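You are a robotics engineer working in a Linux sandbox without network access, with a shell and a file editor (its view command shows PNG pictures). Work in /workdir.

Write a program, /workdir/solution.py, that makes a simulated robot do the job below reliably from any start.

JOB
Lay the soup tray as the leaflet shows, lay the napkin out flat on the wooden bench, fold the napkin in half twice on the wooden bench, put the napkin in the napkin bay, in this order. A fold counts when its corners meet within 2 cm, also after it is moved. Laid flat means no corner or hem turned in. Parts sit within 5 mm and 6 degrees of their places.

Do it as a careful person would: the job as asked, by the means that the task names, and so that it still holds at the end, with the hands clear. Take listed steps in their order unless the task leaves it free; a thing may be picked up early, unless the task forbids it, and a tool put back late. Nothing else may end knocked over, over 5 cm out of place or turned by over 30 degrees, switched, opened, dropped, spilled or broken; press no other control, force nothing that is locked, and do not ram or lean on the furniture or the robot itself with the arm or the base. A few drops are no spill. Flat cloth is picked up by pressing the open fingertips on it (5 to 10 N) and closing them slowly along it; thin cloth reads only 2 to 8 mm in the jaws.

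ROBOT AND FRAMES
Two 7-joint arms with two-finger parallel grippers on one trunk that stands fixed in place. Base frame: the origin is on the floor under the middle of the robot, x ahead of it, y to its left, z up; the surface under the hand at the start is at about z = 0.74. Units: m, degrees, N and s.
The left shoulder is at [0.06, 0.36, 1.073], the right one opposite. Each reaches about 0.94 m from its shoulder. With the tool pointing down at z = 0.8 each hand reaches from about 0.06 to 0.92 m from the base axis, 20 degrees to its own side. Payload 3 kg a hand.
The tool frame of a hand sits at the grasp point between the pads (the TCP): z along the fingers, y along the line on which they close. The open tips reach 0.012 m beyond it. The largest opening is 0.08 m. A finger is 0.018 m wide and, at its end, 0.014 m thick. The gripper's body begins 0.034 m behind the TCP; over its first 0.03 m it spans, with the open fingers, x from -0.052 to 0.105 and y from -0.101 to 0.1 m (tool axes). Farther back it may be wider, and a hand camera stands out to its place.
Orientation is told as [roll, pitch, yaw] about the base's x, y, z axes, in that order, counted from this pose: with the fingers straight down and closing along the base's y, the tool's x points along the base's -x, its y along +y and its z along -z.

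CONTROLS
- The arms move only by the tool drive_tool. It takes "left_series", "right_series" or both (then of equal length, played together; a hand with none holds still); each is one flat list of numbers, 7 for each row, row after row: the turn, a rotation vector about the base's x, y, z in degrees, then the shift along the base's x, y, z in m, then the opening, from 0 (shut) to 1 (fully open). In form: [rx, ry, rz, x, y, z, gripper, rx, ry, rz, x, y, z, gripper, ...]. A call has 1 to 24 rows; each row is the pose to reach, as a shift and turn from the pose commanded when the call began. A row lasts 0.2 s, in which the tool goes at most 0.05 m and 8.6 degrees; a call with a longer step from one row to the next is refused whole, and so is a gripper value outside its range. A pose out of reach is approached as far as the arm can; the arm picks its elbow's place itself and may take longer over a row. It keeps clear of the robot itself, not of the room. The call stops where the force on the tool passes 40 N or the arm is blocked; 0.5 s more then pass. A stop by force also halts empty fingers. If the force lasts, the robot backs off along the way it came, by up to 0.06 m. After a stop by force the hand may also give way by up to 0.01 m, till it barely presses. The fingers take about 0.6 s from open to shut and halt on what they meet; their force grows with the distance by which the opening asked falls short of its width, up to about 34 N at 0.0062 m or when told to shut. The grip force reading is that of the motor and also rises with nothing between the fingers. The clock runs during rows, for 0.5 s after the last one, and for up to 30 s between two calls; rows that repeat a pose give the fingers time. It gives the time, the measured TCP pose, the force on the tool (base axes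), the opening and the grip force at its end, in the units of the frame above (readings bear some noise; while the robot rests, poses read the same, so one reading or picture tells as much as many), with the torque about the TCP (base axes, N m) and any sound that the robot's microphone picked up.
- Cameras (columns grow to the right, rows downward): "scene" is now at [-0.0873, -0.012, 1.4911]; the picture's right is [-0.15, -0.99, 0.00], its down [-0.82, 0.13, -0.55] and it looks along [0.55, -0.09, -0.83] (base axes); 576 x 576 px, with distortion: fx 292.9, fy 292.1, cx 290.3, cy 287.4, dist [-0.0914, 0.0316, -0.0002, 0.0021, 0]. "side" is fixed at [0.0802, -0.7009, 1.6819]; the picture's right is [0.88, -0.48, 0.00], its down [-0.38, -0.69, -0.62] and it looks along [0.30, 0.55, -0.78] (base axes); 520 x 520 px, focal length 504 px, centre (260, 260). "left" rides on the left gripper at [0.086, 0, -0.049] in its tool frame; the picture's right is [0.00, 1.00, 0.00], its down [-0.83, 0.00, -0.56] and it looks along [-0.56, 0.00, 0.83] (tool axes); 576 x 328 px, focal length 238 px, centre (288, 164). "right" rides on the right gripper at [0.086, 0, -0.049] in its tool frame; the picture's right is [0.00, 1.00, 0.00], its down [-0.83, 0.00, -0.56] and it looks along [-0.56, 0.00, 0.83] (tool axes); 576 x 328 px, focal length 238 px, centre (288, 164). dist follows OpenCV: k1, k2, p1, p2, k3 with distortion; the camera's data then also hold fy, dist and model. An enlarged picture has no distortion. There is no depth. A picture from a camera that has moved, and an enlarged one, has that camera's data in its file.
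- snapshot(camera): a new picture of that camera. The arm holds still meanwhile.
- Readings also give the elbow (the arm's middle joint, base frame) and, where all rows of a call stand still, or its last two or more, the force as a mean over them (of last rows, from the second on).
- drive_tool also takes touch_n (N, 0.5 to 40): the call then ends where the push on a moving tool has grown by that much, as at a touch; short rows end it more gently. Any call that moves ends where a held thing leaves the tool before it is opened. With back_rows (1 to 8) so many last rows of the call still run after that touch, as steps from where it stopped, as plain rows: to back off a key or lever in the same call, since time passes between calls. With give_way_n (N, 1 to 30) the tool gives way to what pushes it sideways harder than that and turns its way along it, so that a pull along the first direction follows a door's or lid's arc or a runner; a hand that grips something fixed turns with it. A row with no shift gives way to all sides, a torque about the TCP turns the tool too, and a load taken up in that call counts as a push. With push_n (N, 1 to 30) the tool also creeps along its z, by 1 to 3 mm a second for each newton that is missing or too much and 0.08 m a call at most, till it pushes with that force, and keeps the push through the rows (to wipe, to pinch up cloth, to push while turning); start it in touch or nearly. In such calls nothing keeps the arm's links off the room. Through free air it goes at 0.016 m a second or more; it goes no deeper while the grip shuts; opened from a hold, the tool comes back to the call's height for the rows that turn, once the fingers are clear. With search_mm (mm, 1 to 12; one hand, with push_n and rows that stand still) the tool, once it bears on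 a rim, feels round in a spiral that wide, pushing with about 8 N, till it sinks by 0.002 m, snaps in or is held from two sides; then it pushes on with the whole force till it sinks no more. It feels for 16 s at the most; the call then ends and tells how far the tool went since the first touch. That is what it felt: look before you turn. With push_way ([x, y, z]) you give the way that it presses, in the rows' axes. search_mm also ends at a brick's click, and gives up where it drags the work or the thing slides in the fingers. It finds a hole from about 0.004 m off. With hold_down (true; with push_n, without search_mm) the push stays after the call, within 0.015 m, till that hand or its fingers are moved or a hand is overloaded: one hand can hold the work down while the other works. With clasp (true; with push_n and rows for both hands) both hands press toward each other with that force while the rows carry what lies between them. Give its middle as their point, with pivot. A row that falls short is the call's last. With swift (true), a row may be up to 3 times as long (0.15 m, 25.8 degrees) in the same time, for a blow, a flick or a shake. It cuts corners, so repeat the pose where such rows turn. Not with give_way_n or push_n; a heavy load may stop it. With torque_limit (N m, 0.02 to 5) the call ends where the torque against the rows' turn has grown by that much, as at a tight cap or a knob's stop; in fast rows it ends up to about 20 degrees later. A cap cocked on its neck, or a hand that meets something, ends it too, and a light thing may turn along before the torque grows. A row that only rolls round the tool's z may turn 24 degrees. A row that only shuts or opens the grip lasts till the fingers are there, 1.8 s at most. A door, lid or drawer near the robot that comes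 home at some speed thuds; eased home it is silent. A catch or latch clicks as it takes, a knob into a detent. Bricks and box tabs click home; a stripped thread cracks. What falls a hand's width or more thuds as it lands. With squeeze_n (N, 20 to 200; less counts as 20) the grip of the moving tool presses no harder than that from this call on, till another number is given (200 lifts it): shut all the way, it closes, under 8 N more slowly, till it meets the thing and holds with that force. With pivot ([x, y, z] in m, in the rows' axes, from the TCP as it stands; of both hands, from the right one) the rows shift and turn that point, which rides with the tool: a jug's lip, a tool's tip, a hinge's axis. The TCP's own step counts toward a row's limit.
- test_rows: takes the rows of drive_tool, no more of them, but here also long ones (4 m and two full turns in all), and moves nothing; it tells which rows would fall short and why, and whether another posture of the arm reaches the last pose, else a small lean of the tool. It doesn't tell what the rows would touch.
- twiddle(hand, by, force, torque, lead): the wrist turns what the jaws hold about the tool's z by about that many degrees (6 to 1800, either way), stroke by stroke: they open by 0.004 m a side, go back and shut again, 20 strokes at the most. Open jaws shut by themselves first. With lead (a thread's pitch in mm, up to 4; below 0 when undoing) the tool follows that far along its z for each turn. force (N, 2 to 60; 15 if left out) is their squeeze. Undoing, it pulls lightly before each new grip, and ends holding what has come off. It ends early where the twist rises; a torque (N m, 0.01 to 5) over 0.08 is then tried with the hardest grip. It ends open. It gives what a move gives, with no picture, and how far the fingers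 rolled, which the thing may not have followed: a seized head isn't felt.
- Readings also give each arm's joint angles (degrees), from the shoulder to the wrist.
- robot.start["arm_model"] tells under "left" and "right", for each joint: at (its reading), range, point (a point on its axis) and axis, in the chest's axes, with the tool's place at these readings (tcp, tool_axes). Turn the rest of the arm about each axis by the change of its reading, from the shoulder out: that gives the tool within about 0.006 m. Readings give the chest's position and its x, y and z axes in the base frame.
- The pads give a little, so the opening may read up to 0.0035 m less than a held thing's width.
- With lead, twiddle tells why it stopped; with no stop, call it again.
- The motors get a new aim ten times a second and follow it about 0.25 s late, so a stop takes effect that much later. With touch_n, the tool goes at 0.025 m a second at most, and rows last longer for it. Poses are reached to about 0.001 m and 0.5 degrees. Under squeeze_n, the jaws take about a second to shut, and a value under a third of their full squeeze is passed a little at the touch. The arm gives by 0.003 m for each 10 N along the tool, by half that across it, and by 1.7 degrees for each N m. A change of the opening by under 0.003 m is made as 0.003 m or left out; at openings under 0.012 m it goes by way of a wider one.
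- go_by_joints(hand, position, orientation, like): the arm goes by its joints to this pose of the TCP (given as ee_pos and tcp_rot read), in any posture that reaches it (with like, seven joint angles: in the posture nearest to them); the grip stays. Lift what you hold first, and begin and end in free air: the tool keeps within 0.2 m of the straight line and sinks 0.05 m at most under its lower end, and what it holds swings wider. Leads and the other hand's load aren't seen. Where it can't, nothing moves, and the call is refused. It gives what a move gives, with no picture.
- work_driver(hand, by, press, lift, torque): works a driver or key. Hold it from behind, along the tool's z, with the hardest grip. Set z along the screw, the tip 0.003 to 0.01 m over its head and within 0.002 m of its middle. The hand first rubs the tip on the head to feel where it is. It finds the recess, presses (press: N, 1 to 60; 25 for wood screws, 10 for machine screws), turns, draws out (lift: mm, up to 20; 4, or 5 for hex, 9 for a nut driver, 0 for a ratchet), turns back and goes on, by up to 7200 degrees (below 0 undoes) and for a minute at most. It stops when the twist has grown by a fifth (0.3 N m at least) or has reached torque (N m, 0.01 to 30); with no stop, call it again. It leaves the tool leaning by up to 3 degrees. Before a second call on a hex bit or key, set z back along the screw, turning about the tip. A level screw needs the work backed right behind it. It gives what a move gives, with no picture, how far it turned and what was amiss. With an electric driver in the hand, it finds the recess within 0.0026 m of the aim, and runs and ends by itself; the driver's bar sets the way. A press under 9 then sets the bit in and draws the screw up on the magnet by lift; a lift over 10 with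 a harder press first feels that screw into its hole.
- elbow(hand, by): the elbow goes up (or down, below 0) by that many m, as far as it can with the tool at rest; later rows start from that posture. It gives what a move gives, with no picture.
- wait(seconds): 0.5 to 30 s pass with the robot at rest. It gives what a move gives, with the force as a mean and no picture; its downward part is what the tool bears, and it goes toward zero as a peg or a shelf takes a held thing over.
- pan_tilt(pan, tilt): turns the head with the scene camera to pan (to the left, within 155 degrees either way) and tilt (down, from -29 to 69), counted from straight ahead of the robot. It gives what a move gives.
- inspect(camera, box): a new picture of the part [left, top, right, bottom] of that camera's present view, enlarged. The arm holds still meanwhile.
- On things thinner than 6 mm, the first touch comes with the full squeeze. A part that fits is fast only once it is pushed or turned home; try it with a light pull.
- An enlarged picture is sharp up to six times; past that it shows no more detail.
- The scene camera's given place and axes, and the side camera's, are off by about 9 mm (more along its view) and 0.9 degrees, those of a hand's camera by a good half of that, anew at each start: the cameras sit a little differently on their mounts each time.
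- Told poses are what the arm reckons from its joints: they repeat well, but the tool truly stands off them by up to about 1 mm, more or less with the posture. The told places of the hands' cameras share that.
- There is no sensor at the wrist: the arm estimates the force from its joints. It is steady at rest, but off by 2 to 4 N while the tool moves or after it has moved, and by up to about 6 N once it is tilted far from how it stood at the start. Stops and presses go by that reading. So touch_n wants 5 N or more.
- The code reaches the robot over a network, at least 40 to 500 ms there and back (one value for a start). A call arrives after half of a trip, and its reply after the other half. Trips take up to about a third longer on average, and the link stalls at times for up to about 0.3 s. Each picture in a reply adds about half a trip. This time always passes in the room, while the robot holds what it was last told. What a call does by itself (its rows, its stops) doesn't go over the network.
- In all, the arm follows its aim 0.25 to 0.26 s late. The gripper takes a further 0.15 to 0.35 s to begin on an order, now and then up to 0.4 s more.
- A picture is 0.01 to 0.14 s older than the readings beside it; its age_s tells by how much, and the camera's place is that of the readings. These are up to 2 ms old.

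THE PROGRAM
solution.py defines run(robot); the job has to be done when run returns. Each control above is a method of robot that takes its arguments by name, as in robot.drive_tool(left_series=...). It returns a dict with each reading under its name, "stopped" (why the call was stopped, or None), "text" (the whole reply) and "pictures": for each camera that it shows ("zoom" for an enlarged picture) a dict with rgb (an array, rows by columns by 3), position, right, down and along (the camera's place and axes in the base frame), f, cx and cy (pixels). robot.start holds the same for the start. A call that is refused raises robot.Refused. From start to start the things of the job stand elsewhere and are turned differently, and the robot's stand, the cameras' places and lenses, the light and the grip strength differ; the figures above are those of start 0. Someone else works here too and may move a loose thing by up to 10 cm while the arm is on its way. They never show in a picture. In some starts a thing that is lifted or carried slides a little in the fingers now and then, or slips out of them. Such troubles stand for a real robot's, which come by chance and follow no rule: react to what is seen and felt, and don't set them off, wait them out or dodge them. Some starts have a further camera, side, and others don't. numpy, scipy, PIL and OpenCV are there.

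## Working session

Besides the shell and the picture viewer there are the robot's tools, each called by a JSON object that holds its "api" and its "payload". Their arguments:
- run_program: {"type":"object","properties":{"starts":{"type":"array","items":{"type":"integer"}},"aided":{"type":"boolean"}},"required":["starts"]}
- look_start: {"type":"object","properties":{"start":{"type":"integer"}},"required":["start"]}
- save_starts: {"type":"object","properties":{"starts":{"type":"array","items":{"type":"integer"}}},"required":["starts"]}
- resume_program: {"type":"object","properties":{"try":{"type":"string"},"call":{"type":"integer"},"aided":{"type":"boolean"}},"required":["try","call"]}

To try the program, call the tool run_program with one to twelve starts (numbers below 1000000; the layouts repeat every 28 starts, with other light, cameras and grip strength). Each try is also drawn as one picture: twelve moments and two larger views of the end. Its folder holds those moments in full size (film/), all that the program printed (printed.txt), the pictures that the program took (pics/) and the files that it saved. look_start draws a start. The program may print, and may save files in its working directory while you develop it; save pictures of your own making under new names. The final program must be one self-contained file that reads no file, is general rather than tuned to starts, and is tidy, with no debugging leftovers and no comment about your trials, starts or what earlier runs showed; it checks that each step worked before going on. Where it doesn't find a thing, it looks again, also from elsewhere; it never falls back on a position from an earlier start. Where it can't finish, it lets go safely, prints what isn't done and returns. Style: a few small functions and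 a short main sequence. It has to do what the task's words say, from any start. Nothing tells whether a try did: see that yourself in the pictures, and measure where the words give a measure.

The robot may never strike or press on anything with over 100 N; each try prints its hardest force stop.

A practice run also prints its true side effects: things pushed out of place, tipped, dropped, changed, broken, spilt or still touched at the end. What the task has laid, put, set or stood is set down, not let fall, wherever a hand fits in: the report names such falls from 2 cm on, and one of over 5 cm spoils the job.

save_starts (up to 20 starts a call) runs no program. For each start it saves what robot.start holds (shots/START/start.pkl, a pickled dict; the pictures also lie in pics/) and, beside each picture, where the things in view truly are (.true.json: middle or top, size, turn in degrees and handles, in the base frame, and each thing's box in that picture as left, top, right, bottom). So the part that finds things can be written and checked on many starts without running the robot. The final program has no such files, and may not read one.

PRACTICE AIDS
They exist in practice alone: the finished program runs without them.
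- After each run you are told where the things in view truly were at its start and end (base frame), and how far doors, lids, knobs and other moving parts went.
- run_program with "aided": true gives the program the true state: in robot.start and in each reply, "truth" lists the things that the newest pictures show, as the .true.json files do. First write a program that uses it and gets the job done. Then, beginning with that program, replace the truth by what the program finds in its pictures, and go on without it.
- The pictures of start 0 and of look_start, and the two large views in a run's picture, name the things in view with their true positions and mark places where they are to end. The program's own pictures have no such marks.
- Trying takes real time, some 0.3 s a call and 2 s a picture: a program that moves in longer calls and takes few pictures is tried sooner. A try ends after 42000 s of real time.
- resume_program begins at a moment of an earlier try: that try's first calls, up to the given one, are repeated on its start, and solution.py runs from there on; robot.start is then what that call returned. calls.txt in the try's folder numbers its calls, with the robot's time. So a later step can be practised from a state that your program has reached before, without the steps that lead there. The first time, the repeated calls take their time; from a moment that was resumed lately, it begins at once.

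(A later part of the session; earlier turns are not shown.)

```bash
cd /workdir; cat part/50_bench.py part/70_napkin.py part/90_main.py
```

```text
# ---------------------------------------------------------------- the bench and what stands on it

CELL, CORNER, CELLS = 0.002, np.array([-0.1, -1.0]), (650, 950)
MARGINS = (0.004, 0.007, 0.011, 0.018)
COUNTS = {"lid": 1, "bowl": 1, "tumbler": 1, "stand": 1, "coaster": 1, "shaker": 1, "dish": 3}
WARE, REST = (0.48, -0.47), {"left": np.array([0.42, 0.56, 1.02]), "right": np.array([0.42, -0.56, 1.02])}


def cells(points):
    index = np.clip(np.rint((np.asarray(points)[..., :2] - CORNER) / CELL).astype(int), 0, np.subtract(CELLS, 1))
    return index[..., 0], index[..., 1]


def disc(radius):
    reach = int(radius / CELL + 0.5)
    return np.uint8(np.hypot(*np.mgrid[-reach:reach + 1, -reach:reach + 1]) <= radius / CELL + 0.3)


def tray_points(tray):
    tops = [box((x0, y0, height), (x1, y1, height), 0.003) for x0, y0, x1, y1, height in WALLS]
    points = np.vstack([*tops, box((-0.16, -0.145, 0), (0.16, 0.145, 0), 0.005), TRAY_EDGES[:, [0, 1, 4]]])
    return np.c_[on_tray(tray, points), FLOOR + points[:, 2]]


def leaflet_body(leaflet):
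    """The leaflet's sloping face and the prop behind it."""
    across, up, _ = box((-0.21, 0, 0), (0.21, 0.4, 0), 0.005).T
    points = leaflet_points(leaflet[None], across, up)[0]
    return np.c_[points[:, :2], np.minimum(points[:, 2], BENCH + 0.267)]


def moved_with(piece, before, after):
    """The piece after the tray under it has gone from one pose to the other."""
    return piece.within(at(before, 0), turn(UP, before[2])).moved(at(after, 0), turn(UP, after[2]))


class Relief:
    """The height of what stands on the bench, cell by cell, grown sideways by each of the margins."""

    def __init__(self, ground_heights, points):
        heights = ground_heights.copy()
        np.maximum.at(heights, cells(points), points[:, 2])
        self.grown = np.array([cv2.dilate(heights, disc(margin)) for margin in MARGINS])

    def rise(self, points):
        """For each margin, how far the points would have to rise to be clear."""
        return (self.grown[(slice(None), *cells(points))] - points[:, 2]).max(1)

    def crowding(self, points):
        return np.dot(self.rise(points) > -0.001, (20, 3, 1, 0.3))


class Bench:
    """Where everything was last seen, and the moves that keep clear of it. held is the piece in the right tool's frame."""

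    def __init__(self, arms):
        self.arms, self.tray, self.leaflet, self.held, self.front, self.left = arms, None, None, None, None, None
        self.pieces, self.vacated = [], []
        self.heights = np.full(CELLS, BENCH, np.float32)
        for shoulder in SHOULDER.values():
            cv2.circle(self.heights, tuple(int(k) for k in cells(shoulder)[::-1]), int(0.11 / CELL), 1.15, -1)

    def relief(self, without=None):
        points = [np.zeros((0, 3))] + [piece.skin() for piece in self.pieces if piece is not without]
        points += [] if self.tray is None else [tray_points(self.tray)]
        points += [] if self.leaflet is None else [leaflet_body(self.leaflet)]
        return Relief(self.heights, np.vstack(points))

    def room(self, xy):
        """Whether a piece can stand here, as far as the leaflet and the clutter go."""
        ahead, across = in_tray(self.leaflet, xy)
        return self.heights[cells(xy)] < BENCH + 0.02 and not (-0.005 < ahead < 0.25 and abs(across) < 0.21)

    def is_on_tray(self, xy):
        return np.all(abs(in_tray(self.tray, xy)) < [0.16, 0.145])

    def levels(self, xy):
        """The heights of what a piece may stand on here."""
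        return (FLOOR,) if self.is_on_tray(xy) else (BENCH, BENCH + 0.01)

    def route(self, hand, position, rotation):
        """Poses that lead up, across at the lowest safe height, and down to this pose."""
        relief, start = self.relief(), self.arms.pose(hand)
        solid = np.vstack([hand_points(self.arms.width(hand))] + ([self.held.skin()] if self.held and hand == "right" else []))
        yaws = [yaw_and_lean(hand, *pose)[0] for pose in (start, (position, rotation))]
        count = int(max(np.linalg.norm(position - start[0]) / 0.04, abs(yaws[1] - yaws[0]) / 6.5)) + 2
        straight = between(hand, start, (position, rotation), np.linspace(0, 1, count))
        level, way = BENCH, straight
        for _ in range(2):
            rises = [(p[2], relief.rise(solid @ r.T + p)[-1] + 0.015) for p, r in way]
            level = max([level] + [z + rise for z, rise in rises if rise > 0])
            way = [eased(hand, at(p, max(p[2], level)), r) for p, r in straight]
        return way[int(start[0][2] > level):] + [(position, rotation)] * int(position[2] < level)

    def travel(self, hand, position, rotation, opening=None):
        """Move over everything on the bench to this pose, or as near to it as the arm comes with ease."""
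        for _ in range(2):
            way = self.route(hand, position, rotation)
            stopped = self.arms.go(*({hand: (*pose, opening if k else None)} for k, pose in enumerate(way, len(way) == 1)))
            if not stopped or "left the tool" in stopped:
                return
            here, turned = self.arms.pose(hand)
            self.arms.go({hand: eased(hand, at(here, max(here[2], BENCH + 0.22)), turned)})
            self.arms.repose(hand, *eased(hand, at(position, max(position[2], BENCH + 0.24)), rotation))
        raise Unfinished(f"the {hand} arm cannot get to {np.round(position, 2)}")

    def rest(self, hand):
        self.travel(hand, REST[hand], tool(0), FULLY_OPEN)

    def look(self, hand):
        return self.arms.look(hand).without([self.held.moved(*self.arms.pose("right"))] if self.held else [])

    def view(self, hand, xy, span, yaw, slant, z=BENCH):
        self.travel(hand, *viewpoint(at(xy, z), span, yaw, slant), None if self.held else FULLY_OPEN)
        return self.look(hand)

    def set_tray(self, tray):
        """Take this for the tray's pose; what stands on it has gone along."""
        self.pieces = [moved_with(p, self.tray, tray) if self.is_on_tray(p.middle) else p for p in self.pieces]
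        self.tray = tray

    def find_tray(self, hand):
        """Find the tray, and by it this camera's true place on its mount and the colour of the bench's wood."""
        arms, side = self.arms, 1 if hand == "right" else -1
        for xy in ((0.45, -0.05), (0.45, -0.25), (0.45, 0.1), (0.38, -0.1)):
            overview = self.view(hand, xy, 0.48, 0, 0)
            tray, _, quality = fit_tray(search_tray(overview), [overview])
            note("tray searched", tray, quality)  # DEV
            if quality > 0.3:
                self.set_tray(tray)
                yaw = heading(at(tray, 0) - SHOULDER[hand])
                views = [overview] + [self.view(hand, tray, span, yaw + side * a, slant) for span, a, slant in ((0.34, 60, 15), (0.26, -90, 20))]
                views = [view.without(self.pieces) for view in views]
                tray, mount, quality = fit_tray(tray, views, arms.mount[hand], (0.014, 0.01, 0.006, 0.003, 0.002))
                note_tray("tray", tray, quality, mount)  # DEV
                if quality > 0.5:
                    self.set_tray(tray)
                    arms.mount[hand], arms.wood[hand] = mount, arms.wood[hand] + wood_tint(overview, tray)
                    return
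        raise Unfinished("the tray was not found")

    def find_edges(self):
        """Where the bench ends in front and on the left: lines that two views agree on, with less yellow beyond."""
        corner, step, rises = np.array([0.18, self.tray[1] + 0.26]), np.repeat([-1.0, 1.0], 4), []
        for middle in ((0.25, 0.1), (0.32, 0.18)):
            view = self.view("left", corner + middle, 0.45, 0, 0)
            yellow = ground(view, view.tint.sum(2), BENCH, corner, (170, 260), CELL)
            rises.append([np.correlate(np.median(yellow[:110, :130], axis=1), step), np.correlate(np.median(yellow[90:], axis=0), -step)])
        self.front, self.left = corner + CELL * np.array([np.minimum(*rise).argmax() + 4 for rise in zip(*rises)])
        note("edges", self.front, self.left)  # DEV

    def follow_tray(self, view):
        """Bring the tray's pose up to date by this view, or seek the tray anew if it has been moved."""
        tray, _, quality = fit_tray(self.tray, [view.without(self.pieces)], reaches=(0.005, 0.002, 0.001), slack=(0.002, 0.002, 0.3))
        note_tray("local", tray, quality)  # DEV
        if quality > 0.45:
            self.set_tray(tray)
        else:
            self.find_tray("right")

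    def find_leaflet(self):
        self.leaflet = search_leaflet([self.view("right", (0.72, y), 0.5, yaw, 42) for y, yaw in ((-0.02, 0), (-0.2, 0))])
        note_leaflet(self.leaflet)  # DEV

    def note_clutter(self, views):
        """Enter the tableware's board and the cloth that lies about, both more yellow than the bench."""
        for yellow, z, top in ((0.14, 0.01, 0.01), (0.44, 0.03, 0.06)):
            seen = [ground(view, view.free, BENCH + z, CORNER, CELLS, CELL) for view in views]
            shown = [ground(view, view.free & (view.tint[..., 1] > yellow), BENCH + z, CORNER, CELLS, CELL) for view in views]
            patch = cv2.morphologyEx(np.uint8(sum(shown) > 0.6 * sum(seen)), cv2.MORPH_OPEN, disc(0.012))
            self.heights = np.maximum(self.heights, BENCH + top * patch.astype(np.float32))

    def missing(self):
        return {kind: count - have for kind, count in COUNTS.items() if (have := sum(p.kind == kind for p in self.pieces)) < count}

    def find_pieces(self, near):
        """Look round this place, then over the rest of the bench, till every piece is found."""
        places = [(near, 0.42, 0), (near, 0.32, 35), (WARE, 0.42, 20), (self.tray, 0.42, 0), ((0.6, -0.55), 0.42, 0),
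                  ((0.4, -0.65), 0.42, 0), ((0.45, 0.1), 0.42, 35)]
        for xy, span, yaw in places:
            if not self.missing():
                return
            views = [self.view("right", xy, span, yaw + a, slant) for a, slant in ((90, 25), (0, 0), (-70, 25))]
            self.note_clutter(views)
            for kind, count in self.missing().items():
                self.pieces += search_pieces(kind, count, views, self, xy, 1.6 * span)
        if self.missing():
            raise Unfinished("not found: " + ", ".join(self.missing()))

    def beside(self, piece):
        """The pieces but this one and those that it stands on or under."""
        return [other for other in self.pieces if distance(other.middle, piece.middle) > 0.02]

    def seen_again(self, piece, view):
        """The piece as this view shows it, or None if it is no longer about there."""
        view = view.without(self.beside(piece))
        fit = fit_piece(piece, [view], SLIDING, (0.005, 0.003, 0.002))
        fit.colour = coloured_share(fit, [view])
        note_piece("again", fit, piece)  # DEV
        return fit if convincing(fit) and np.linalg.norm(fit.middle - piece.middle) < 0.012 else None

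    def refresh(self, piece, view):
        """The piece as this view shows it; if it is gone, it is sought and None returned."""
        seen = self.seen_again(piece, view)
        if seen:
            self.pieces[self.pieces.index(piece)] = seen
        else:
            self.seek([piece])
        return seen

    def check_pieces(self, view, pieces):
        """Seek again those of these pieces that this view should show where they were, and does not."""
        self.seek([piece for piece in pieces
                   if view.without(self.beside(piece)).sees(piece.skin()).mean() > 0.7 and not self.seen_again(piece, view)])

    def measure(self, piece):
        """Fit the piece anew from three sides, or else seek it."""
        yaw = heading(piece.middle - SHOULDER["right"]) + 30
        views = [self.view("right", piece.middle, 0.24, yaw + a, 25, piece.middle[2]).without(self.beside(piece)) for a in (80, 0, -80)]
        fit = best_fit(piece.kind, piece.middle, [piece.lowest()], views)
        note_piece("measured", fit, piece)  # DEV
        if convincing(fit):
            self.pieces[self.pieces.index(piece)] = fit
        else:
            self.seek([piece])

    def seek(self, gone):
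        self.pieces = [piece for piece in self.pieces if piece not in gone]
        if gone:
            self.find_pieces(gone[0].middle)


# ---------------------------------------------------------------- seeing the napkin

SIDE, PIXEL = 0.30, 0.001


class Sheet:
    """The napkin as seen from straight above. Its outline runs anticlockwise, in steps of 4 mm."""

    def __init__(self, view, middle, z):
        self.view, self.corner = view, np.asarray(middle[:2]) - 0.4
        tint, free = (ground(view, image, z, self.corner, (800, 800), PIXEL) for image in (view.tint, view.free))
        self.white = ramp(tint[..., 0], 0.8, 0.2).astype(np.float32)
        red = cv2.morphologyEx(np.uint8((tint[..., 0] > 0.4) & (tint[..., 1] < 0.05)) & free, cv2.MORPH_OPEN, np.ones((3, 3)))
        cloth = (tint[..., 0] - 2 * tint[..., 1] > 0.36) & cv2.dilate(red, disc(0.014)) & free
        cloth = cv2.morphologyEx(cloth, cv2.MORPH_CLOSE, disc(0.014))
        rim = max(cv2.findContours(cloth, cv2.RETR_EXTERNAL, cv2.CHAIN_APPROX_NONE)[0], key=cv2.contourArea, default=np.zeros((1, 1, 2), int))
        self.mask = cv2.fillPoly(np.zeros_like(cloth), [rim], 1)
        self.share = self.mask.sum() * (PIXEL / SIDE) ** 2
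        self.whole = not (cv2.dilate(self.mask, disc(0.008)) > free).any()
        rim = gaussian_filter1d(self.corner + PIXEL * rim[:, 0, ::-1], 2.5, axis=0, mode="wrap")
        run = np.r_[0, np.cumsum(np.linalg.norm(np.diff(rim, axis=0), axis=1))]
        self.outline = np.array([np.interp(np.arange(0, run[-1] + 1e-6, 0.004), run, rim[:, k]) for k in (0, 1)]).T
        self.inward = unit(np.roll(self.outline, -2, 0) - np.roll(self.outline, 2, 0))[:, ::-1] * [-1, 1]
        self.middle = (self.outline.min(0) + self.outline.max(0)) / 2

    def sample(self, image, xy):
        return map_coordinates(image, np.moveaxis((xy - self.corner) / PIXEL, -1, 0), order=1)

    def hems(self):
        """How much each place of the outline is a hem: red at first, with a white line running along behind."""
        depths = np.arange(0.008, 0.043, 0.002)
        inward = unit(gaussian_filter1d(self.inward, 2, axis=0, mode="wrap"))
        across = self.sample(self.white * self.mask, self.outline[:, None] + depths[:, None] * inward[:, None])
        across = uniform_filter1d(across, 10, axis=0, mode="wrap")
        return ramp(across[:, depths > 0.024].max(1) - across[:, depths < 0.021].max(1), 0.2, 0.5)

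    def grain(self):
        """How much each place of the outline runs along the lines of the pattern."""
        dx, dy = np.gradient(cv2.GaussianBlur(self.white, (0, 0), 2)) * cv2.erode(self.mask, disc(0.012))
        size, bearing = np.hypot(dx, dy), 4 * np.arctan2(dy, dx)
        total, cos, sin = (self.sample(cv2.GaussianBlur(size * part, (0, 0), 12), self.outline + 0.02 * self.inward)
                           for part in (1, np.cos(bearing), np.sin(bearing)))
        bearing = 4 * np.arctan2(*gaussian_filter1d(self.inward, 3, axis=0, mode="wrap").T[::-1])
        return ramp((cos * np.cos(bearing) + sin * np.sin(bearing)) / (total + 1e-6), 0.1, 0.5)

    def corners(self, line):
        """The corners of the quadrangle that fits the outline, anticlockwise; the first side runs about along line."""
        slope = -cv2.minAreaRect(np.float32(self.outline * [1000, -1000]))[2]
        slope += 90 * round((line - slope) / 90)
        lines = []
        for a in slope + np.arange(0, 360, 90):
            along, depth = (self.outline @ np.array([towards(a), towards(a + 90)]).T).T
            along, depth = ramp(along, along.min(), along.max()), ramp(depth, depth.min(), depth.max())
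            side = self.outline[(abs(along - 0.5) < 0.36) & (depth < 0.4)]
            dx, dy, x, y = cv2.fitLine(np.float32(side * 1000), cv2.DIST_HUBER, 2, 0.01, 0.01)[:, 0]
            lines.append(np.cross([x / 1000, y / 1000, 1], [dx, dy, 0]))
        crossings = np.cross(np.roll(lines, 1, axis=0), lines)
        return crossings[:, :2] / crossings[:, 2:]


def look_at_napkin(bench, xy, span=0.42):
    """The napkin as the left camera shows it from above, sought from this place on."""
    for place in (xy, (0.75, bench.left - 0.2), (0.45, bench.left - 0.22), bench.tray, (0.8, bench.left - 0.25)):
        for _ in range(3):
            slant = np.clip((place[0] - 0.55) * 120, 0, 30)
            view = bench.view("left", np.add(place[:2], (0.1 * span, 0)), span, 0, slant)
            sheet = Sheet(view.without(bench.pieces), place, FLOOR if bench.is_on_tray(place) else BENCH + 0.001)
            note_sheet(sheet)  # DEV
            if sheet.share < 0.06:
                break
            if sheet.whole and distance(sheet.middle, place) < 0.12:
                return sheet
            place, span = sheet.middle, span + 0.03
        else:
            return sheet
    raise Unfinished("the napkin was not found")


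# ---------------------------------------------------------------- the job

def run(robot):
    bench = Bench(Arms(robot))
    try:
        bench.rest("left")
        bench.find_tray()
        bench.find_leaflet()
        bench.find_pieces(WARE)
        lay_tray(bench)
    except Unfinished as trouble:
        print("Not done:", trouble)
    bench.rest("right")
```

```bash
cd /workdir; cat part/80_folding.py
```

```text
# ---------------------------------------------------------------- handling the napkin

LOW, LEAN = BENCH + 0.023, 15
STANDBY = (np.array([0.38, -0.18, 1.03]), tool(60))
KNOB = dict(inset=10, ends=0.035, inset1=0.014, grab=0.05, push=12)  # DEV


class Grip:
    """Both hands on a line from right to left, half a span from its middle, leaning apart and closing across it."""

    def __init__(self, middle, line, half, lean=LEAN):
        self.middle, self.line, self.half, self.lean = np.asarray(middle), line, half, lean
        self.ends = middle + half * np.outer([1, -1], towards(line))
        self.poses = {hand: (at(end - side * 0.0056 * towards(line), LOW), tool(line + 90 + 90 * side, -lean))
                      for hand, side, end in zip(HANDS, (1, -1), self.ends)}

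    def to(self, middle, line):
        return Grip(middle, line, self.half, self.lean)

    def __str__(self):  # DEV
        return _fmt((self.middle, self.line, self.half))  # DEV


def shifted(poses, xy, z):
    """The poses moved by this much, and leant as far as reach asks."""
    return {hand: eased(hand, position + at(xy, z), rotation) for hand, (position, rotation) in poses.items()}


def cleared(relief, poses):
    """The poses, raised together till the hands are clear of everything."""
    rise = max(relief.rise(hand_points(0.04) @ rotation.T + position)[1] for position, rotation in poses.values())
    return shifted(poses, (0, 0), max(rise + 0.004, 0))


def effort(relief, poses, opening=0.04):
    """The cost of pressing in these poses, by room, by reach and by how stiff an arm is close to its shoulder."""
    cost = 0
    for hand, (position, rotation) in poses.items():
        strained = strain(hand, position, rotation)
        cost += relief.crowding(hand_points(opening) @ rotation.T + position) + 2 * strained ** 2 + 40 * max(strained - 0.9, 0)
        cost += 200 * max(0.355 - distance(position - 0.207 * rotation[:, 2], SHOULDER[hand]), 0)
    return cost


def is_free(bench, relief, points, margin):
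    """Whether all these places are on the bare bench."""
    on_bench = (points[:, 0] > bench.front + margin) & (points[:, 1] < bench.left - margin)
    return on_bench.all() and relief.grown[(-1, *cells(points))].max() < BENCH + 0.005


def patch(middle, line, width, depth):
    """Places all over a rectangle that is so wide along line."""
    return on_tray([*middle, line], box((-width / 2, -depth / 2, 0), (width / 2, depth / 2, 0), 0.03))


def empty_hands(arms, hands):
    return [hand for hand in hands if arms.width(hand) < 0.0006]


def hover(bench, poses, opening):
    """Bring the hands over these poses, one after the other and each in its natural posture, and then down to them."""
    arms, middle = bench.arms, np.mean([position for position, _ in poses.values()], axis=0)
    for hand, (position, rotation) in poses.items():
        above = eased(hand, position + 0.15 * UP + 0.05 * unit(position - middle), rotation)
        try:
            bench.travel(hand, *above, opening)
        except Unfinished:
            return False
        arms.repose(hand, *above)
    return not arms.go(shifted(poses, (0, 0), 0.04), poses, hold=1)


def grip_cloth(arms, hands):
    """Ease off the bench and shut the fingers. Returns the hands that are empty."""
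    arms.go({hand: (arms.pose(hand)[0] + 0.001 * UP, None, 0.0) for hand in hands}, hold=2)
    weak = [hand for hand in hands if arms.state[hand + "_grip_force"] < 15 and not empty_hands(arms, [hand])]
    if weak:
        arms.go({hand: (arms.pose(hand)[0] + 0.002 * UP,) for hand in hands}, hold=3)
    return empty_hands(arms, hands)


def pinch(bench, poses, opening):
    """Press the open fingertips on the cloth and close them slowly along it. Tells whether every hand holds it."""
    arms, empty = bench.arms, list(poses)
    if not hover(bench, poses, opening):
        return False
    for wider in (min(opening + 0.014, FULLY_OPEN), None):
        arms.go({hand: () for hand in empty}, {hand: (None, None, 0.008) for hand in empty}, rows=6, push_n=6)
        empty = grip_cloth(arms, empty)
        if not empty or not wider:
            return not empty
        note("pinch again", empty)  # DEV
        arms.go({hand: poses[hand] for hand in empty}, {hand: (None, None, wider) for hand in empty}, rows=2, hold=1)


def drape(bench, poses, way, length):
    """Lower the hanging cloth on a slope that ends at these poses, so that it comes to lie behind the hands.

    Tells whether they still held it at the end.
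    """
    arms, relief, back = bench.arms, bench.relief(), -towards(way)
    arms.go(shifted(poses, (length + 0.02) * back, length + 0.012), hold=2)
    note_cloth(arms, "hang")  # DEV
    slope = [((s * (length - 0.015) + 0.02) * back, s * (length - 0.025) + 0.005) for s in (0.75, 0.5, 0.25, 0)]
    arms.go(*(cleared(relief, shifted(poses, *step)) for step in slope + [((0, 0), -0.001)]), hold=1)
    note_cloth(arms, "laid")  # DEV
    return not empty_hands(arms, poses)


def release(bench, hands, opening=0.03):
    """Open the fingers, draw them up, and take the right hand out of the way."""
    arms = bench.arms
    poses = {hand: arms.pose(hand) for hand in hands}
    arms.go({hand: (position + 0.002 * UP, None, opening) for hand, (position, _) in poses.items()}, rows=3)
    arms.go({hand: (position + 0.06 * UP - 0.02 * rotation[:, 2],) for hand, (position, rotation) in poses.items()}, rows=3)
    note_cloth(arms, "released")  # DEV
    if "right" in hands:
        bench.travel("right", *STANDBY)


def carry(bench, start, end, way, length, floor=0.0):
    """Lift the cloth that both hands hold, swing it round, and lay it out along way with the hands ending at end."""
    arms, height, goal = bench.arms, length + 0.03, end.middle - (length + 0.02) * towards(way)
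    arms.go(shifted(start.poses, (0, 0), 0.05), shifted(start.poses, (0, 0), height + 0.125 * (floor > 0)), step=0.035)
    shares = np.linspace(0, 1, int(abs(end.line - start.line) / 15) + 2)[1:]
    grips = [start.to(start.middle + s * (goal - start.middle), start.line + s * (end.line - start.line)) for s in shares]
    arms.go(*(shifted(grip.poses, (0, 0), height + 0.125 * (floor > 0)) for grip in grips), step=0.04)
    return drape(bench, shifted(end.poses, (0, 0), floor), way, length)


def lay_by_two(bench, start, opening, end, way, length):
    """Pinch the cloth with both hands and lay it out anew. Tells whether they held it throughout."""
    done = pinch(bench, start.poses, opening)
    note_cloth(bench.arms, "pinched")  # DEV
    done = done and carry(bench, start, end, way, length)
    release(bench, HANDS)
    return done


# ---------------------------------------------------------------- spreading the napkin

def plan_square(bench):
    """The middle of the place where the napkin is spread, and the line along its near side."""
    def cost(place):
        middle, line = place
        if not is_free(bench, relief, patch(middle, line, SIDE + 0.02, SIDE + 0.02), 0.025):
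            return np.inf
        ahead = towards(line - 90)
        return sum(weight * effort(relief, Grip(middle + d * ahead, line, 0.12).poses) for weight, d in ((1, -0.14), (1, 0), (0.3, 0.13)))

    relief = bench.relief()
    places = itertools.product(bench.front + np.arange(0.19, 0.35, 0.02), bench.left - np.arange(0.19, 0.41, 0.02), range(90, 65, -6))
    return min(((np.array([x, y]), line) for x, y, line in places), key=cost)


def is_flat(sheet):
    sides = np.linalg.norm(np.diff(sheet.corners(90)[[0, 1, 2, 3, 0]], axis=0), axis=1) if sheet.share > 0.9 else [0]
    gaps = np.linalg.norm(sheet.corners(90)[:, None] - sheet.outline, axis=2).min(1) if sheet.share > 0.9 else [1]
    note("flat?", sheet.share, np.array(sides), np.array(gaps), sheet.hems().mean())  # DEV
    return sheet.share > 0.95 and min(sides) > 0.96 * SIDE and max(gaps) < 0.013 and sheet.hems().mean() > 0.75


def choose_grip(bench, sheet, tried):
    """Two places for the hands, not tried lately: far apart on one hem if possible, else at the two ends of the cloth.

    Returns the grip, the length of the hem (0 if none) and the side of the grip's line, +90 or -90, on which the cloth lies.
    """
    relief, outline, count = bench.relief(), sheet.outline, len(sheet.outline)
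    first, steps = (index.ravel() for index in np.mgrid[0:count:2, 40:count // 2 + 1:2])
    chords = np.linalg.norm(outline[(first + steps) % count] - outline[first], axis=1)
    sums = np.cumsum(np.tile(np.maximum(sheet.hems(), 0.65 * sheet.grain()), 2))
    straight = (0.004 * steps < 1.03 * chords) & (chords < 1.04 * SIDE)
    hem = straight * ramp((sums[first + steps] - sums[first]) / steps, 0.35, 0.95)
    for k in np.argsort(-chords * (1 + 3 * hem))[:2500]:
        edge, inset = hem[k] > 0.25, int(np.clip((steps[k] - 36) / 2, 2, KNOB["inset"]))
        a, b = outline[(first[k] + np.array([inset, steps[k] - inset] if edge else [0, steps[k]])) % count]
        a, b = (a, b) + (0.02 * unit(b - a)[::-1] * [-1, 1] if edge else KNOB["ends"] * unit(b - a) * [[1], [-1]])
        grip = Grip((a + b) / 2, (heading(b - a) + 20) % 180 - 20, distance(a, b) / 2)
        if not (0 < grip.line < 135 and grip.half > 0.07) or any(abs(grip.ends - ends).max() < 0.025 for ends in tried):
            continue
        if sheet.sample(sheet.mask, grip.ends).all() and is_free(bench, relief, grip.ends, 0.03) and effort(relief, grip.poses) < 8:
            return grip, chords[k] * edge, 90 * np.sign(towards(grip.line) @ (b - a))
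    return None, 0, 0


def lay_by_one(bench, sheet, square, tried):
    """Pinch the cloth near its edge with the left hand and draw it out along the square's diagonal."""
    arms, relief, way = bench.arms, bench.relief(), square[1] + 145
    places = [xy for xy in (sheet.outline + KNOB["ends"] * sheet.inward)[::6]
              if sheet.sample(sheet.mask, xy + 0.012 * towards(np.arange(0, 360, 60)).T).all()
              and xy[0] > bench.front + 0.03 and xy[1] < bench.left - 0.03 and all(abs(xy - ends).max() > 0.025 for ends in tried)]
    grips = [{"left": (at(xy, LOW + 0.008 * bench.is_on_tray(xy)), tool(yaw, pitch))}
             for xy in places or [sheet.middle] for yaw in (-120, -60, 0) for pitch in (0, -15, 15)]
    poses = min(grips, key=lambda poses: effort(relief, poses) - 10 * distance(poses["left"][0], sheet.middle))
    note("by one", poses["left"][0], effort(relief, poses))  # DEV
    if pinch(bench, poses, 0.04):
        arms.go(shifted(poses, (0, 0), 0.1), shifted(poses, 0.3 * (square[0] - poses["left"][0][:2]), 0.4))
        drape(bench, {"left": (at(square[0] + 0.17 * towards(way), LOW + 0.005), tool(way - 270))}, way, 0.37)
    release(bench, ["left"], 0.05)
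    return [poses["left"][0][:2]]


def spread(bench, square, near):
    """Lay the napkin out again and again, each time by a longer stretch of hem, till it lies flat."""
    (middle, line), tried = square, []
    for _ in range(16):
        sheet = look_at_napkin(bench, near)
        if is_flat(sheet):
            return sheet
        grip, hem, side = choose_grip(bench, sheet, tried)
        note("grip", grip, hem, side)  # DEV
        if grip is None:
            tried = tried[-2:] + lay_by_one(bench, sheet, square, tried)
        else:
            way = line - (side if hem > 0.9 * SIDE else 90 if hem else -90)
            end = grip.to(middle + 0.135 * towards(way), line)
            lay_by_two(bench, grip, 0.032 if hem > 0.9 * SIDE else 0.046, end, way, 0.29 if hem else 0.26)
            tried = tried[-2:] + [grip.ends] + ([end.ends] if hem < 0.9 * SIDE else [])
        near = middle
        if _D["sim"] > 700: break  # DEV
    raise Unfinished("the napkin could not be laid flat")


# ---------------------------------------------------------------- folding the napkin

def second_grip(spine, line, width):
    """The grip across the middle of a strip whose spine lies there along line."""
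    return Grip(spine + 0.067 * towards(line + 90), line + 90, 0.068)


def plan_strip(bench):
    """The middle of the spine of the once folded napkin, and the line along it."""
    def cost(place):
        spine, line = place
        if not is_free(bench, relief, patch(spine + 0.075 * towards(line + 90), line, SIDE + 0.02, SIDE / 2 + 0.03), 0.025):
            return np.inf
        grips = Grip(spine, line, 0.135, 5), second_grip(spine, line, SIDE / 2), second_grip(spine + 0.07 * towards(line), line, SIDE / 2)
        return sum(effort(relief, grip.poses, FULLY_OPEN) for grip in grips) + abs(line - 12) / 30

    relief = bench.relief()
    places = itertools.product(bench.front + np.arange(0.19, 0.32, 0.02), bench.left - np.arange(0.25, 0.47, 0.02), range(0, 25, 6))
    return min(((np.array([x, y]), line) for x, y, line in places), key=cost)


def fold_once(bench, sheet, strip):
    """Pinch up the flat napkin along its middle line, so that both halves hang evenly, and lay it down as a strip."""
    corners, (spine, line) = sheet.corners(80), strip
    right, left = (corners[0] + corners[3]) / 2, (corners[1] + corners[2]) / 2
    grip = Grip((right + left) / 2, heading(left - right), distance(left, right) / 2 - KNOB["inset1"], 5)
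    note("fold 1", grip, effort(bench.relief(), grip.poses))  # DEV
    if not lay_by_two(bench, grip, 0.038, grip.to(spine + 0.012 * towards(line + 90), line), line - 90, 0.14):
        return None
    return look_at_napkin(bench, spine + 0.075 * towards(line + 90), 0.36)


def fold_again(bench, sheet, line):
    """The same across the strip, with the fingers wide open so that they gather both layers."""
    corners = sheet.corners(line)
    spine, edge = corners[:2].mean(0), corners[2:].mean(0)
    grip = second_grip(spine, heading(edge - spine) - 90, distance(edge, spine))
    way = grip.line - 90
    note("fold 2", grip, effort(bench.relief(), grip.poses, FULLY_OPEN))  # DEV
    if not lay_by_two(bench, grip, 0.076, grip.to(grip.middle + 0.07 * towards(way), grip.line), way, 0.125):
        return None
    return look_at_napkin(bench, grip.middle, 0.26)


def scoop(bench, grip):
    """Take all layers at the spine: one finger of each hand presses on the cloth and stays, the other sweeps in from beyond."""
    def poses(opening, sunk):
        tip = min(np.arcsin(0.002 / (opening + 0.014)), np.radians(4))
        shift = at((opening / 2 + 0.012 * np.sin(tip)) * towards(grip.line - 90), (opening / 2 + 0.014) * np.sin(tip))
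        return {hand: (position + shift + sunk[hand], turn(at(towards(grip.line), 0), np.degrees(tip)) @ rotation, opening)
                for hand, (position, rotation) in grip.poses.items()}

    arms, wide = bench.arms, KNOB["grab"] + 0.012
    above = poses(wide, dict.fromkeys(HANDS, 0))
    if not hover(bench, {hand: pose[:2] for hand, pose in above.items()}, wide):
        return False
    arms.go({hand: () for hand in HANDS}, rows=6, push_n=6)
    sunk = {hand: arms.pose(hand)[0] - above[hand][0] for hand in HANDS}
    note_cloth(arms, "touched")  # DEV
    arms.go(*(poses(opening, sunk) for opening in np.linspace(wide, 0.012, 9)), rows=2, push_n=KNOB["push"])
    return not grip_cloth(arms, HANDS)


def plan_bay(bench, grip):
    """Where the hands end, and the way that they go, to lay the folded napkin into the bay."""
    def cost(option):
        end, way = option
        rises = [cleared(relief, poses)["left"][0][2] - poses["left"][0][2]
                 for poses in (shifted(end.poses, -back * towards(way), 0.006 + 0.8 * back) for back in (0, 0.04, 0.08))]
        return 300 * max(rises) + effort(relief, shifted(end.poses, (0, 0), 0.15)) + abs(end.line - 90) / 100

    relief, bay = bench.relief(), on_tray(bench.tray, BAY)
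    options = [(grip.to(bay + 0.033 * towards(way), line), way) for way in bench.tray[2] + np.arange(0, 360, 90)
               for line in (way + 110 + np.array([0, 180])) % 360 - 20 if line < 200]
    note("bay", [(str(option[0]), option[1], cost(option)) for option in options])  # DEV
    return min(options, key=cost)


def put_in_bay(bench, sheet, line):
    """Carry the folded napkin by its spine and lay it into the bay."""
    corners = sheet.corners(line + 90)
    line = heading(corners[1] - corners[0])
    grip = Grip(corners[:2].mean(0) + KNOB["grab"] * towards(line + 90), line, 0.068)
    note("fold 3", grip, effort(bench.relief(), grip.poses))  # DEV
    held = scoop(bench, grip)
    note_cloth(bench.arms, "scooped")  # DEV
    held = held and carry(bench, grip, *plan_bay(bench, grip), 0.155 - KNOB["grab"] + 0.005, FLOOR - BENCH)
    release(bench, HANDS, 0.04)
    return look_at_napkin(bench, on_tray(bench.tray, BAY), 0.26) if held else None
```

```bash
cd /workdir; cat dev/exp/prim2.py dev/exp/prim3.py; echo ------57; cat dev/exp/e57.py; echo -----58; cat dev/exp/e58.py; echo -----59; cat dev/exp/e59.py
```

```text
def snap(arms,tag,cams=HANDS):
    _D['k']=_D.get('k',0)+1
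    for c in cams:
        r=arms.robot.snapshot(camera=c); cv2.imwrite('s%02d_%s_%s.png'%(_D['k'],tag,c[0]),r['pictures'][c]['rgb'][...,::-1])
    note_cloth(arms,tag)
class Hold:
    """spots = inner finger faces {hand: xy}; way = outward closing direction; lean {hand: deg}"""
    def __init__(s,spots,way,lean): s.spots,s.way,s.lean=spots,way,lean
    def line(s): return s.way+90*np.sign(towards(s.way+90)@(s.spots['left']-s.spots['right']))
    def poses(s,o,z=0.0,tip=0.0,sunk=None,ease=False):
        out={}; line=s.line(); w=towards(s.way)
        for h,xy in sorted(s.spots.items()):
            side=1 if h=='left' else -1
            R=turn(at(towards(s.way+90),0),tip)@tool(line+90+90*side,-s.lean[h])
            p=at(xy+o/2*w,BENCH+z+(o/2+0.014)*np.sin(np.radians(tip))+(sunk[h] if sunk else 0))-R@np.array([0.009*np.sign(s.lean[h]),0,0.012])
            out[h]=(*(eased(h,p,R) if ease else (p,R)),o)
        return out
    def at(s,d,z): return {h:p[:2] for h,p in Hold({h:xy+d*towards(s.way) for h,xy in s.spots.items()},s.way,s.lean).poses(0,z,ease=z>0.03).items()}
    def mid(s): return (s.spots['left']+s.spots['right'])/2
    def to(s,mid,way):
        R=turn(UP,way-s.way)[:2,:2]
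        return Hold({h:mid+R@(xy-s.mid()) for h,xy in s.spots.items()},way,s.lean)
def press(arms,hold,o,push,tip=0):
    arms.go({h:() for h in HANDS},rows=5,push_n=6)
    if push>6: arms.go({h:() for h in HANDS},rows=4,push_n=push)
    P=hold.poses(o,0,tip); sunk={h:arms.pose(h)[0][2]-P[h][0][2] for h in HANDS}
    note('sunk',[round(1000*sunk[h],1) for h in HANDS]); return sunk
def nip(bench,hold,o,thick=0,push=6):
    arms=bench.arms
    first=o+0.014+0.009 if thick else o
    tip=lambda x:min(np.degrees(np.arcsin(thick/(x+0.014))),4)
    if not hover(bench,{h:p[:2] for h,p in hold.poses(first,0.012,tip(first)).items()},first): note('hover failed'); return False
    sunk=press(arms,hold,first,push,tip(first))
    snap(arms,'pressed')
    if thick:
        arms.go(*(hold.poses(x,0,tip(x),sunk) for x in np.linspace(first,0.016,7)),rows=2,push_n=push)
        snap(arms,'shoved')
        arms.go(hold.poses(0.016,0.014),rows=3)
    else:
        arms.go(*(hold.poses(x,0,0,sunk) for x in np.linspace(o,0.008,5)),rows=2,push_n=push)
    empty=grip_cloth(arms,HANDS)
    snap(arms,'nipped')
    return not empty
def unpinch(bench,hold,o,push=12):
    arms=bench.arms
    arms.go(hold.at(0.014,0.024),hold.at(0.012,0.016),hold.at(0.002,0.008),hold.at(0,0.006),step=0.02,hold=1)
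    sunk=press(arms,hold,0,push)
    snap(arms,'down')
    arms.go(*(hold.poses(x,0,0,sunk) for x in np.linspace(0.012,o,5)),rows=2,push_n=push,hold=2)
    snap(arms,'opened')
    arms.go(hold.poses(o,0.05),rows=3)
    snap(arms,'released')
def drape_fold(bench,hold,end,reach,L):
    """end: where the hold should end; reach: hem beyond the inner finger; L: cloth hanging below the fingers"""
    arms=bench.arms
    arms.go(hold.at(0,0.04),hold.at(-0.1,L+0.03),step=0.035)
    m0=hold.mid()-0.1*towards(hold.way); m1=end.mid()+(reach+0.07)*towards(end.way); n=int(abs(end.way-hold.way)/15)+1
    arms.go(*(hold.to(m0+s*(m1-m0),hold.way+s*(end.way-hold.way)).at(0,L+0.03) for s in np.arange(1,n+1)/n),step=0.04,hold=3)
    snap(arms,'hang',[])
    arms.go(end.at(reach+0.01,L-0.02),end.at(reach-0.175,L-0.165),step=0.03)
    arms.go(end.at(reach-0.15,0.11),end.at(-0.04,0.06),step=0.03,hold=2)
    snap(arms,'half')
def aim(hold,targets,reach,inset):
    """the hold whose corners come on the targets {hand: xy}"""
    line=heading(targets['left']-targets['right']); way=line+90*np.sign(towards(line+90)@towards(hold.way))
    return hold.to((targets['left']+targets['right'])/2-reach*towards(way)+inset*towards(line),way)
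def slide(bench,xy,to,yaw=0,spin=0,o=0.06,push=6):
    arms=bench.arms
    hover(bench,{'left':(at(xy,BENCH+0.026),tool(yaw))},o)
    arms.go({'left':()},rows=7,push_n=push)
    z=arms.pose('left')[0][2]; snap(arms,'slide0',[])
    n=int(max(distance(xy,to)/0.012,abs(spin)/4))+1
    arms.go({'left':(at(to,z),tool(yaw+spin))},rows=n,hold=2,push_n=push)
    snap(arms,'slide1',['left'])
    arms.go({'left':(at(to,z+0.06),tool(yaw+spin))},rows=3)
def tipped(xy,z,tilt,way=90,yaw=0):
    """fingertips at (xy,z); the hand's body leans by tilt towards way"""
    R=turn(at(towards(way+90),0),tilt)@tool(yaw)
    return at(xy,BENCH+z)-0.012*R[:,2],R
def face_grip(bench,x,tilt=60):
    arms=bench.arms; y=bench.left+0.005
    def jaws(out,z,o):
        t=np.radians(tilt)
        return {'left':(*tipped((x,y+out-o/2*np.cos(t)),z+o/2*np.sin(t),tilt),o)}
    bench.travel('left',*tipped((x,y+0.06),0.10,tilt),0.07)
    arms.go(jaws(0.06,-0.034,0.07),jaws(0,-0.034,0.07),step=0.03,hold=1)
    snap(arms,'edge',['left'])
    arms.go(jaws(0,-0.002,0.04),jaws(0,0.0,0.008),rows=4); arms.shut(['left'])
    snap(arms,'face',['left'])
    return np.array([x,y])
def flip(bench,a,b,tilt=60,last=-22):
    arms=bench.arms; r=distance(a,b)/2
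    P=lambda s,z,t:{'left':tipped(a+s*(b-a),z,t)}
    arms.go(P(0.04,0.02,tilt-4),P(0.25,0.56*r,tilt/2),P(0.5,r-0.012,0),step=0.02)
    snap(arms,'apex',['left'])
    arms.go(P(0.75,0.62*r,last),P(0.93,0.035,last),step=0.02)
    snap(arms,'over',['left'])
def let_go(bench,b,way,z=0.009,last=-22,yaw=0):
    arms=bench.arms; w=towards(way)
    T=lambda d,h,t=last:tipped(b+d*w,h,-t,way,yaw)
    arms.go({'left':T(0,z)},step=0.015,hold=1)
    snap(arms,'low',['left'])
    arms.go({'left':(*T(0.004,z+0.002),0.016)},rows=3,hold=2)
    snap(arms,'open',['left'])
    arms.go({'left':T(0.045,z+0.002)},step=0.012)
    arms.go({'left':T(0.05,0.06)},rows=2)
    snap(arms,'gone',['left'])
------57
def run(robot):
    bench=resumed(robot); arms=bench.arms
    robot.pan_tilt(pan=35,tilt=52)
    bench.travel('right',*STANDBY,FULLY_OPEN)
    sheet=look_at_napkin(bench,(0.47,0.35)); note('flat',is_flat(sheet),bench.tray,bench.left)
    if sheet.share<0.9: return
    K=_D['K'][:,:2].copy(); order=np.argsort(-K[:,0]); r,l=sorted(order[:2],key=lambda i:K[i,1]); fr,fl=sorted(order[2:],key=lambda i:K[i,1])
    line=heading(K[l]-K[r]); way=line-90; o=0.040; reach=o+0.013; u=towards(line); w=towards(way)
    hold=Hold({'right':K[r]-reach*w+0.011*u,'left':K[l]-reach*w-0.011*u},way,dict(left=0,right=0))
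    if not nip(bench,hold,o): return
    end=hold.to(np.array([0.52,0.31]),0)
    drape_fold(bench,hold,end,reach,SIDE-reach+0.003)
    K=_D['K'][:,:2]; end=aim(end,{'right':K[fr],'left':K[fl]},reach-0.006,0)
    unpinch(bench,end,o)
    bench.travel('right',*STANDBY)
    sheet=look_at_napkin(bench,(0.50,0.31),0.33)
    fold2(bench,sheet)
def fold2(bench,sheet):
    arms=bench.arms
    C=sheet.corners(90); note('C',C)   # 0 far right, 1 far left, 2 near left, 3 near right
    line=heading(C[1]-C[0]); E=C[1]+0.07*towards(line+90)
    slide(bench,E-0.07*towards(line),np.array([E[0],bench.left+0.027-0.07]),line-90,90-line)
    sheet=look_at_napkin(bench,(E[0],bench.left-0.12),0.33)
    K=_D['K'][:,:2].copy(); order=np.argsort(-K[:,1]); A,B=K[order[:2]].mean(0),K[order[2:]].mean(0)
    a=face_grip(bench,A[0]-0.06)
    u=unit(A-B); b=a-u*(2*(a-(A+B)/2)@u)
    flip(bench,a,b)
    K=_D['K'][:,:2]; note('lower moved',K[order[2:]].mean(0)-B)
    let_go(bench,b+K[order[2:]].mean(0)-B,heading(b-a))
    sheet=look_at_napkin(bench,b+0.06*u,0.26)
-----58
def run(robot):
    bench=resumed(robot); arms=bench.arms
    snap(arms,'begin',[])
    K=_D['K'][:,:2].copy(); order=np.argsort(-K[:,1]); A,B=K[order[:2]].mean(0),K[order[2:]].mean(0)
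    B[0]=K[order[2:],0].max()-0.006; A[1]+=0.004
    a=face_grip(bench,A[0]-0.065)
    u=unit(A-B); b=a-u*(2*(a-(A+B)/2)@u)
    flip(bench,a,b)
    let_go(bench,b,heading(b-a))
    sheet=look_at_napkin(bench,b+0.06*u,0.26)
-----59
def run(robot):
    bench=resumed(robot); arms=bench.arms
    sheet=look_at_napkin(bench,(0.54,0.36),0.26)
    C=sheet.corners(90); note('C',C)   # 0 far right, 1 far left, 2 near left, 3 near right
    line=heading(C[1]-C[0]); P=(C[0]+C[1])/2+0.062*towards(line+90)
    slide(bench,P,np.array([0.52,bench.left+0.026-0.062]),line-90-45,180-line,o=0.05)
    sheet=look_at_napkin(bench,(0.52,bench.left-0.05),0.26)
    K=_D['K'][:,:2].mean(0); x=K[0]-0.058; C=sheet.corners(90); note('C',C)
    a=face_grip(bench,x)
    side=a[0]-C[:,0].mean(); L=a[1]-(C[0,1]+C[3,1])/2; note('side',side,'L',L)
    arms.go({'left':tipped(a+[0,-0.005],0.03,50)},{'left':tipped(a+[0,-0.08],0.12,15)},{'left':tipped(a+[0,-0.12],0.22,0)},step=0.025,hold=2)
    snap(arms,'hang',['left'])
    way=bench.tray[2]-180; w=towards(way); bay=on_tray(bench.tray,BAY); b=bay+(L-0.076)*w+side*towards(way-90)
    robot.pan_tilt(pan=5,tilt=58)
    T=lambda d,z,t:{'left':tipped(b+d*w,z+0.006,t,way,way-90)}
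    arms.go(T(-L+0.005,0.22,0),T(-L+0.005,L+0.02,0),step=0.035,hold=3)
    snap(arms,'above',['left'])
    arms.go(T(-L+0.012,L-0.005,0),T(-L/2+0.01,L/2+0.005,15),T(-0.01,0.03,22),T(0,0.016,22),step=0.015,hold=1)
    snap(arms,'low',['left'])
    arms.go({'left':(*T(0.004,0.017,22)['left'],0.016)},rows=3,hold=2)
    snap(arms,'open',['left'])
    arms.go(T(0.04,0.021,22),step=0.012); arms.go(T(0.045,0.08,22),rows=2)
    snap(arms,'gone',['left'])
    note('bay',bay)
    sheet=look_at_napkin(bench,bay,0.26)
```

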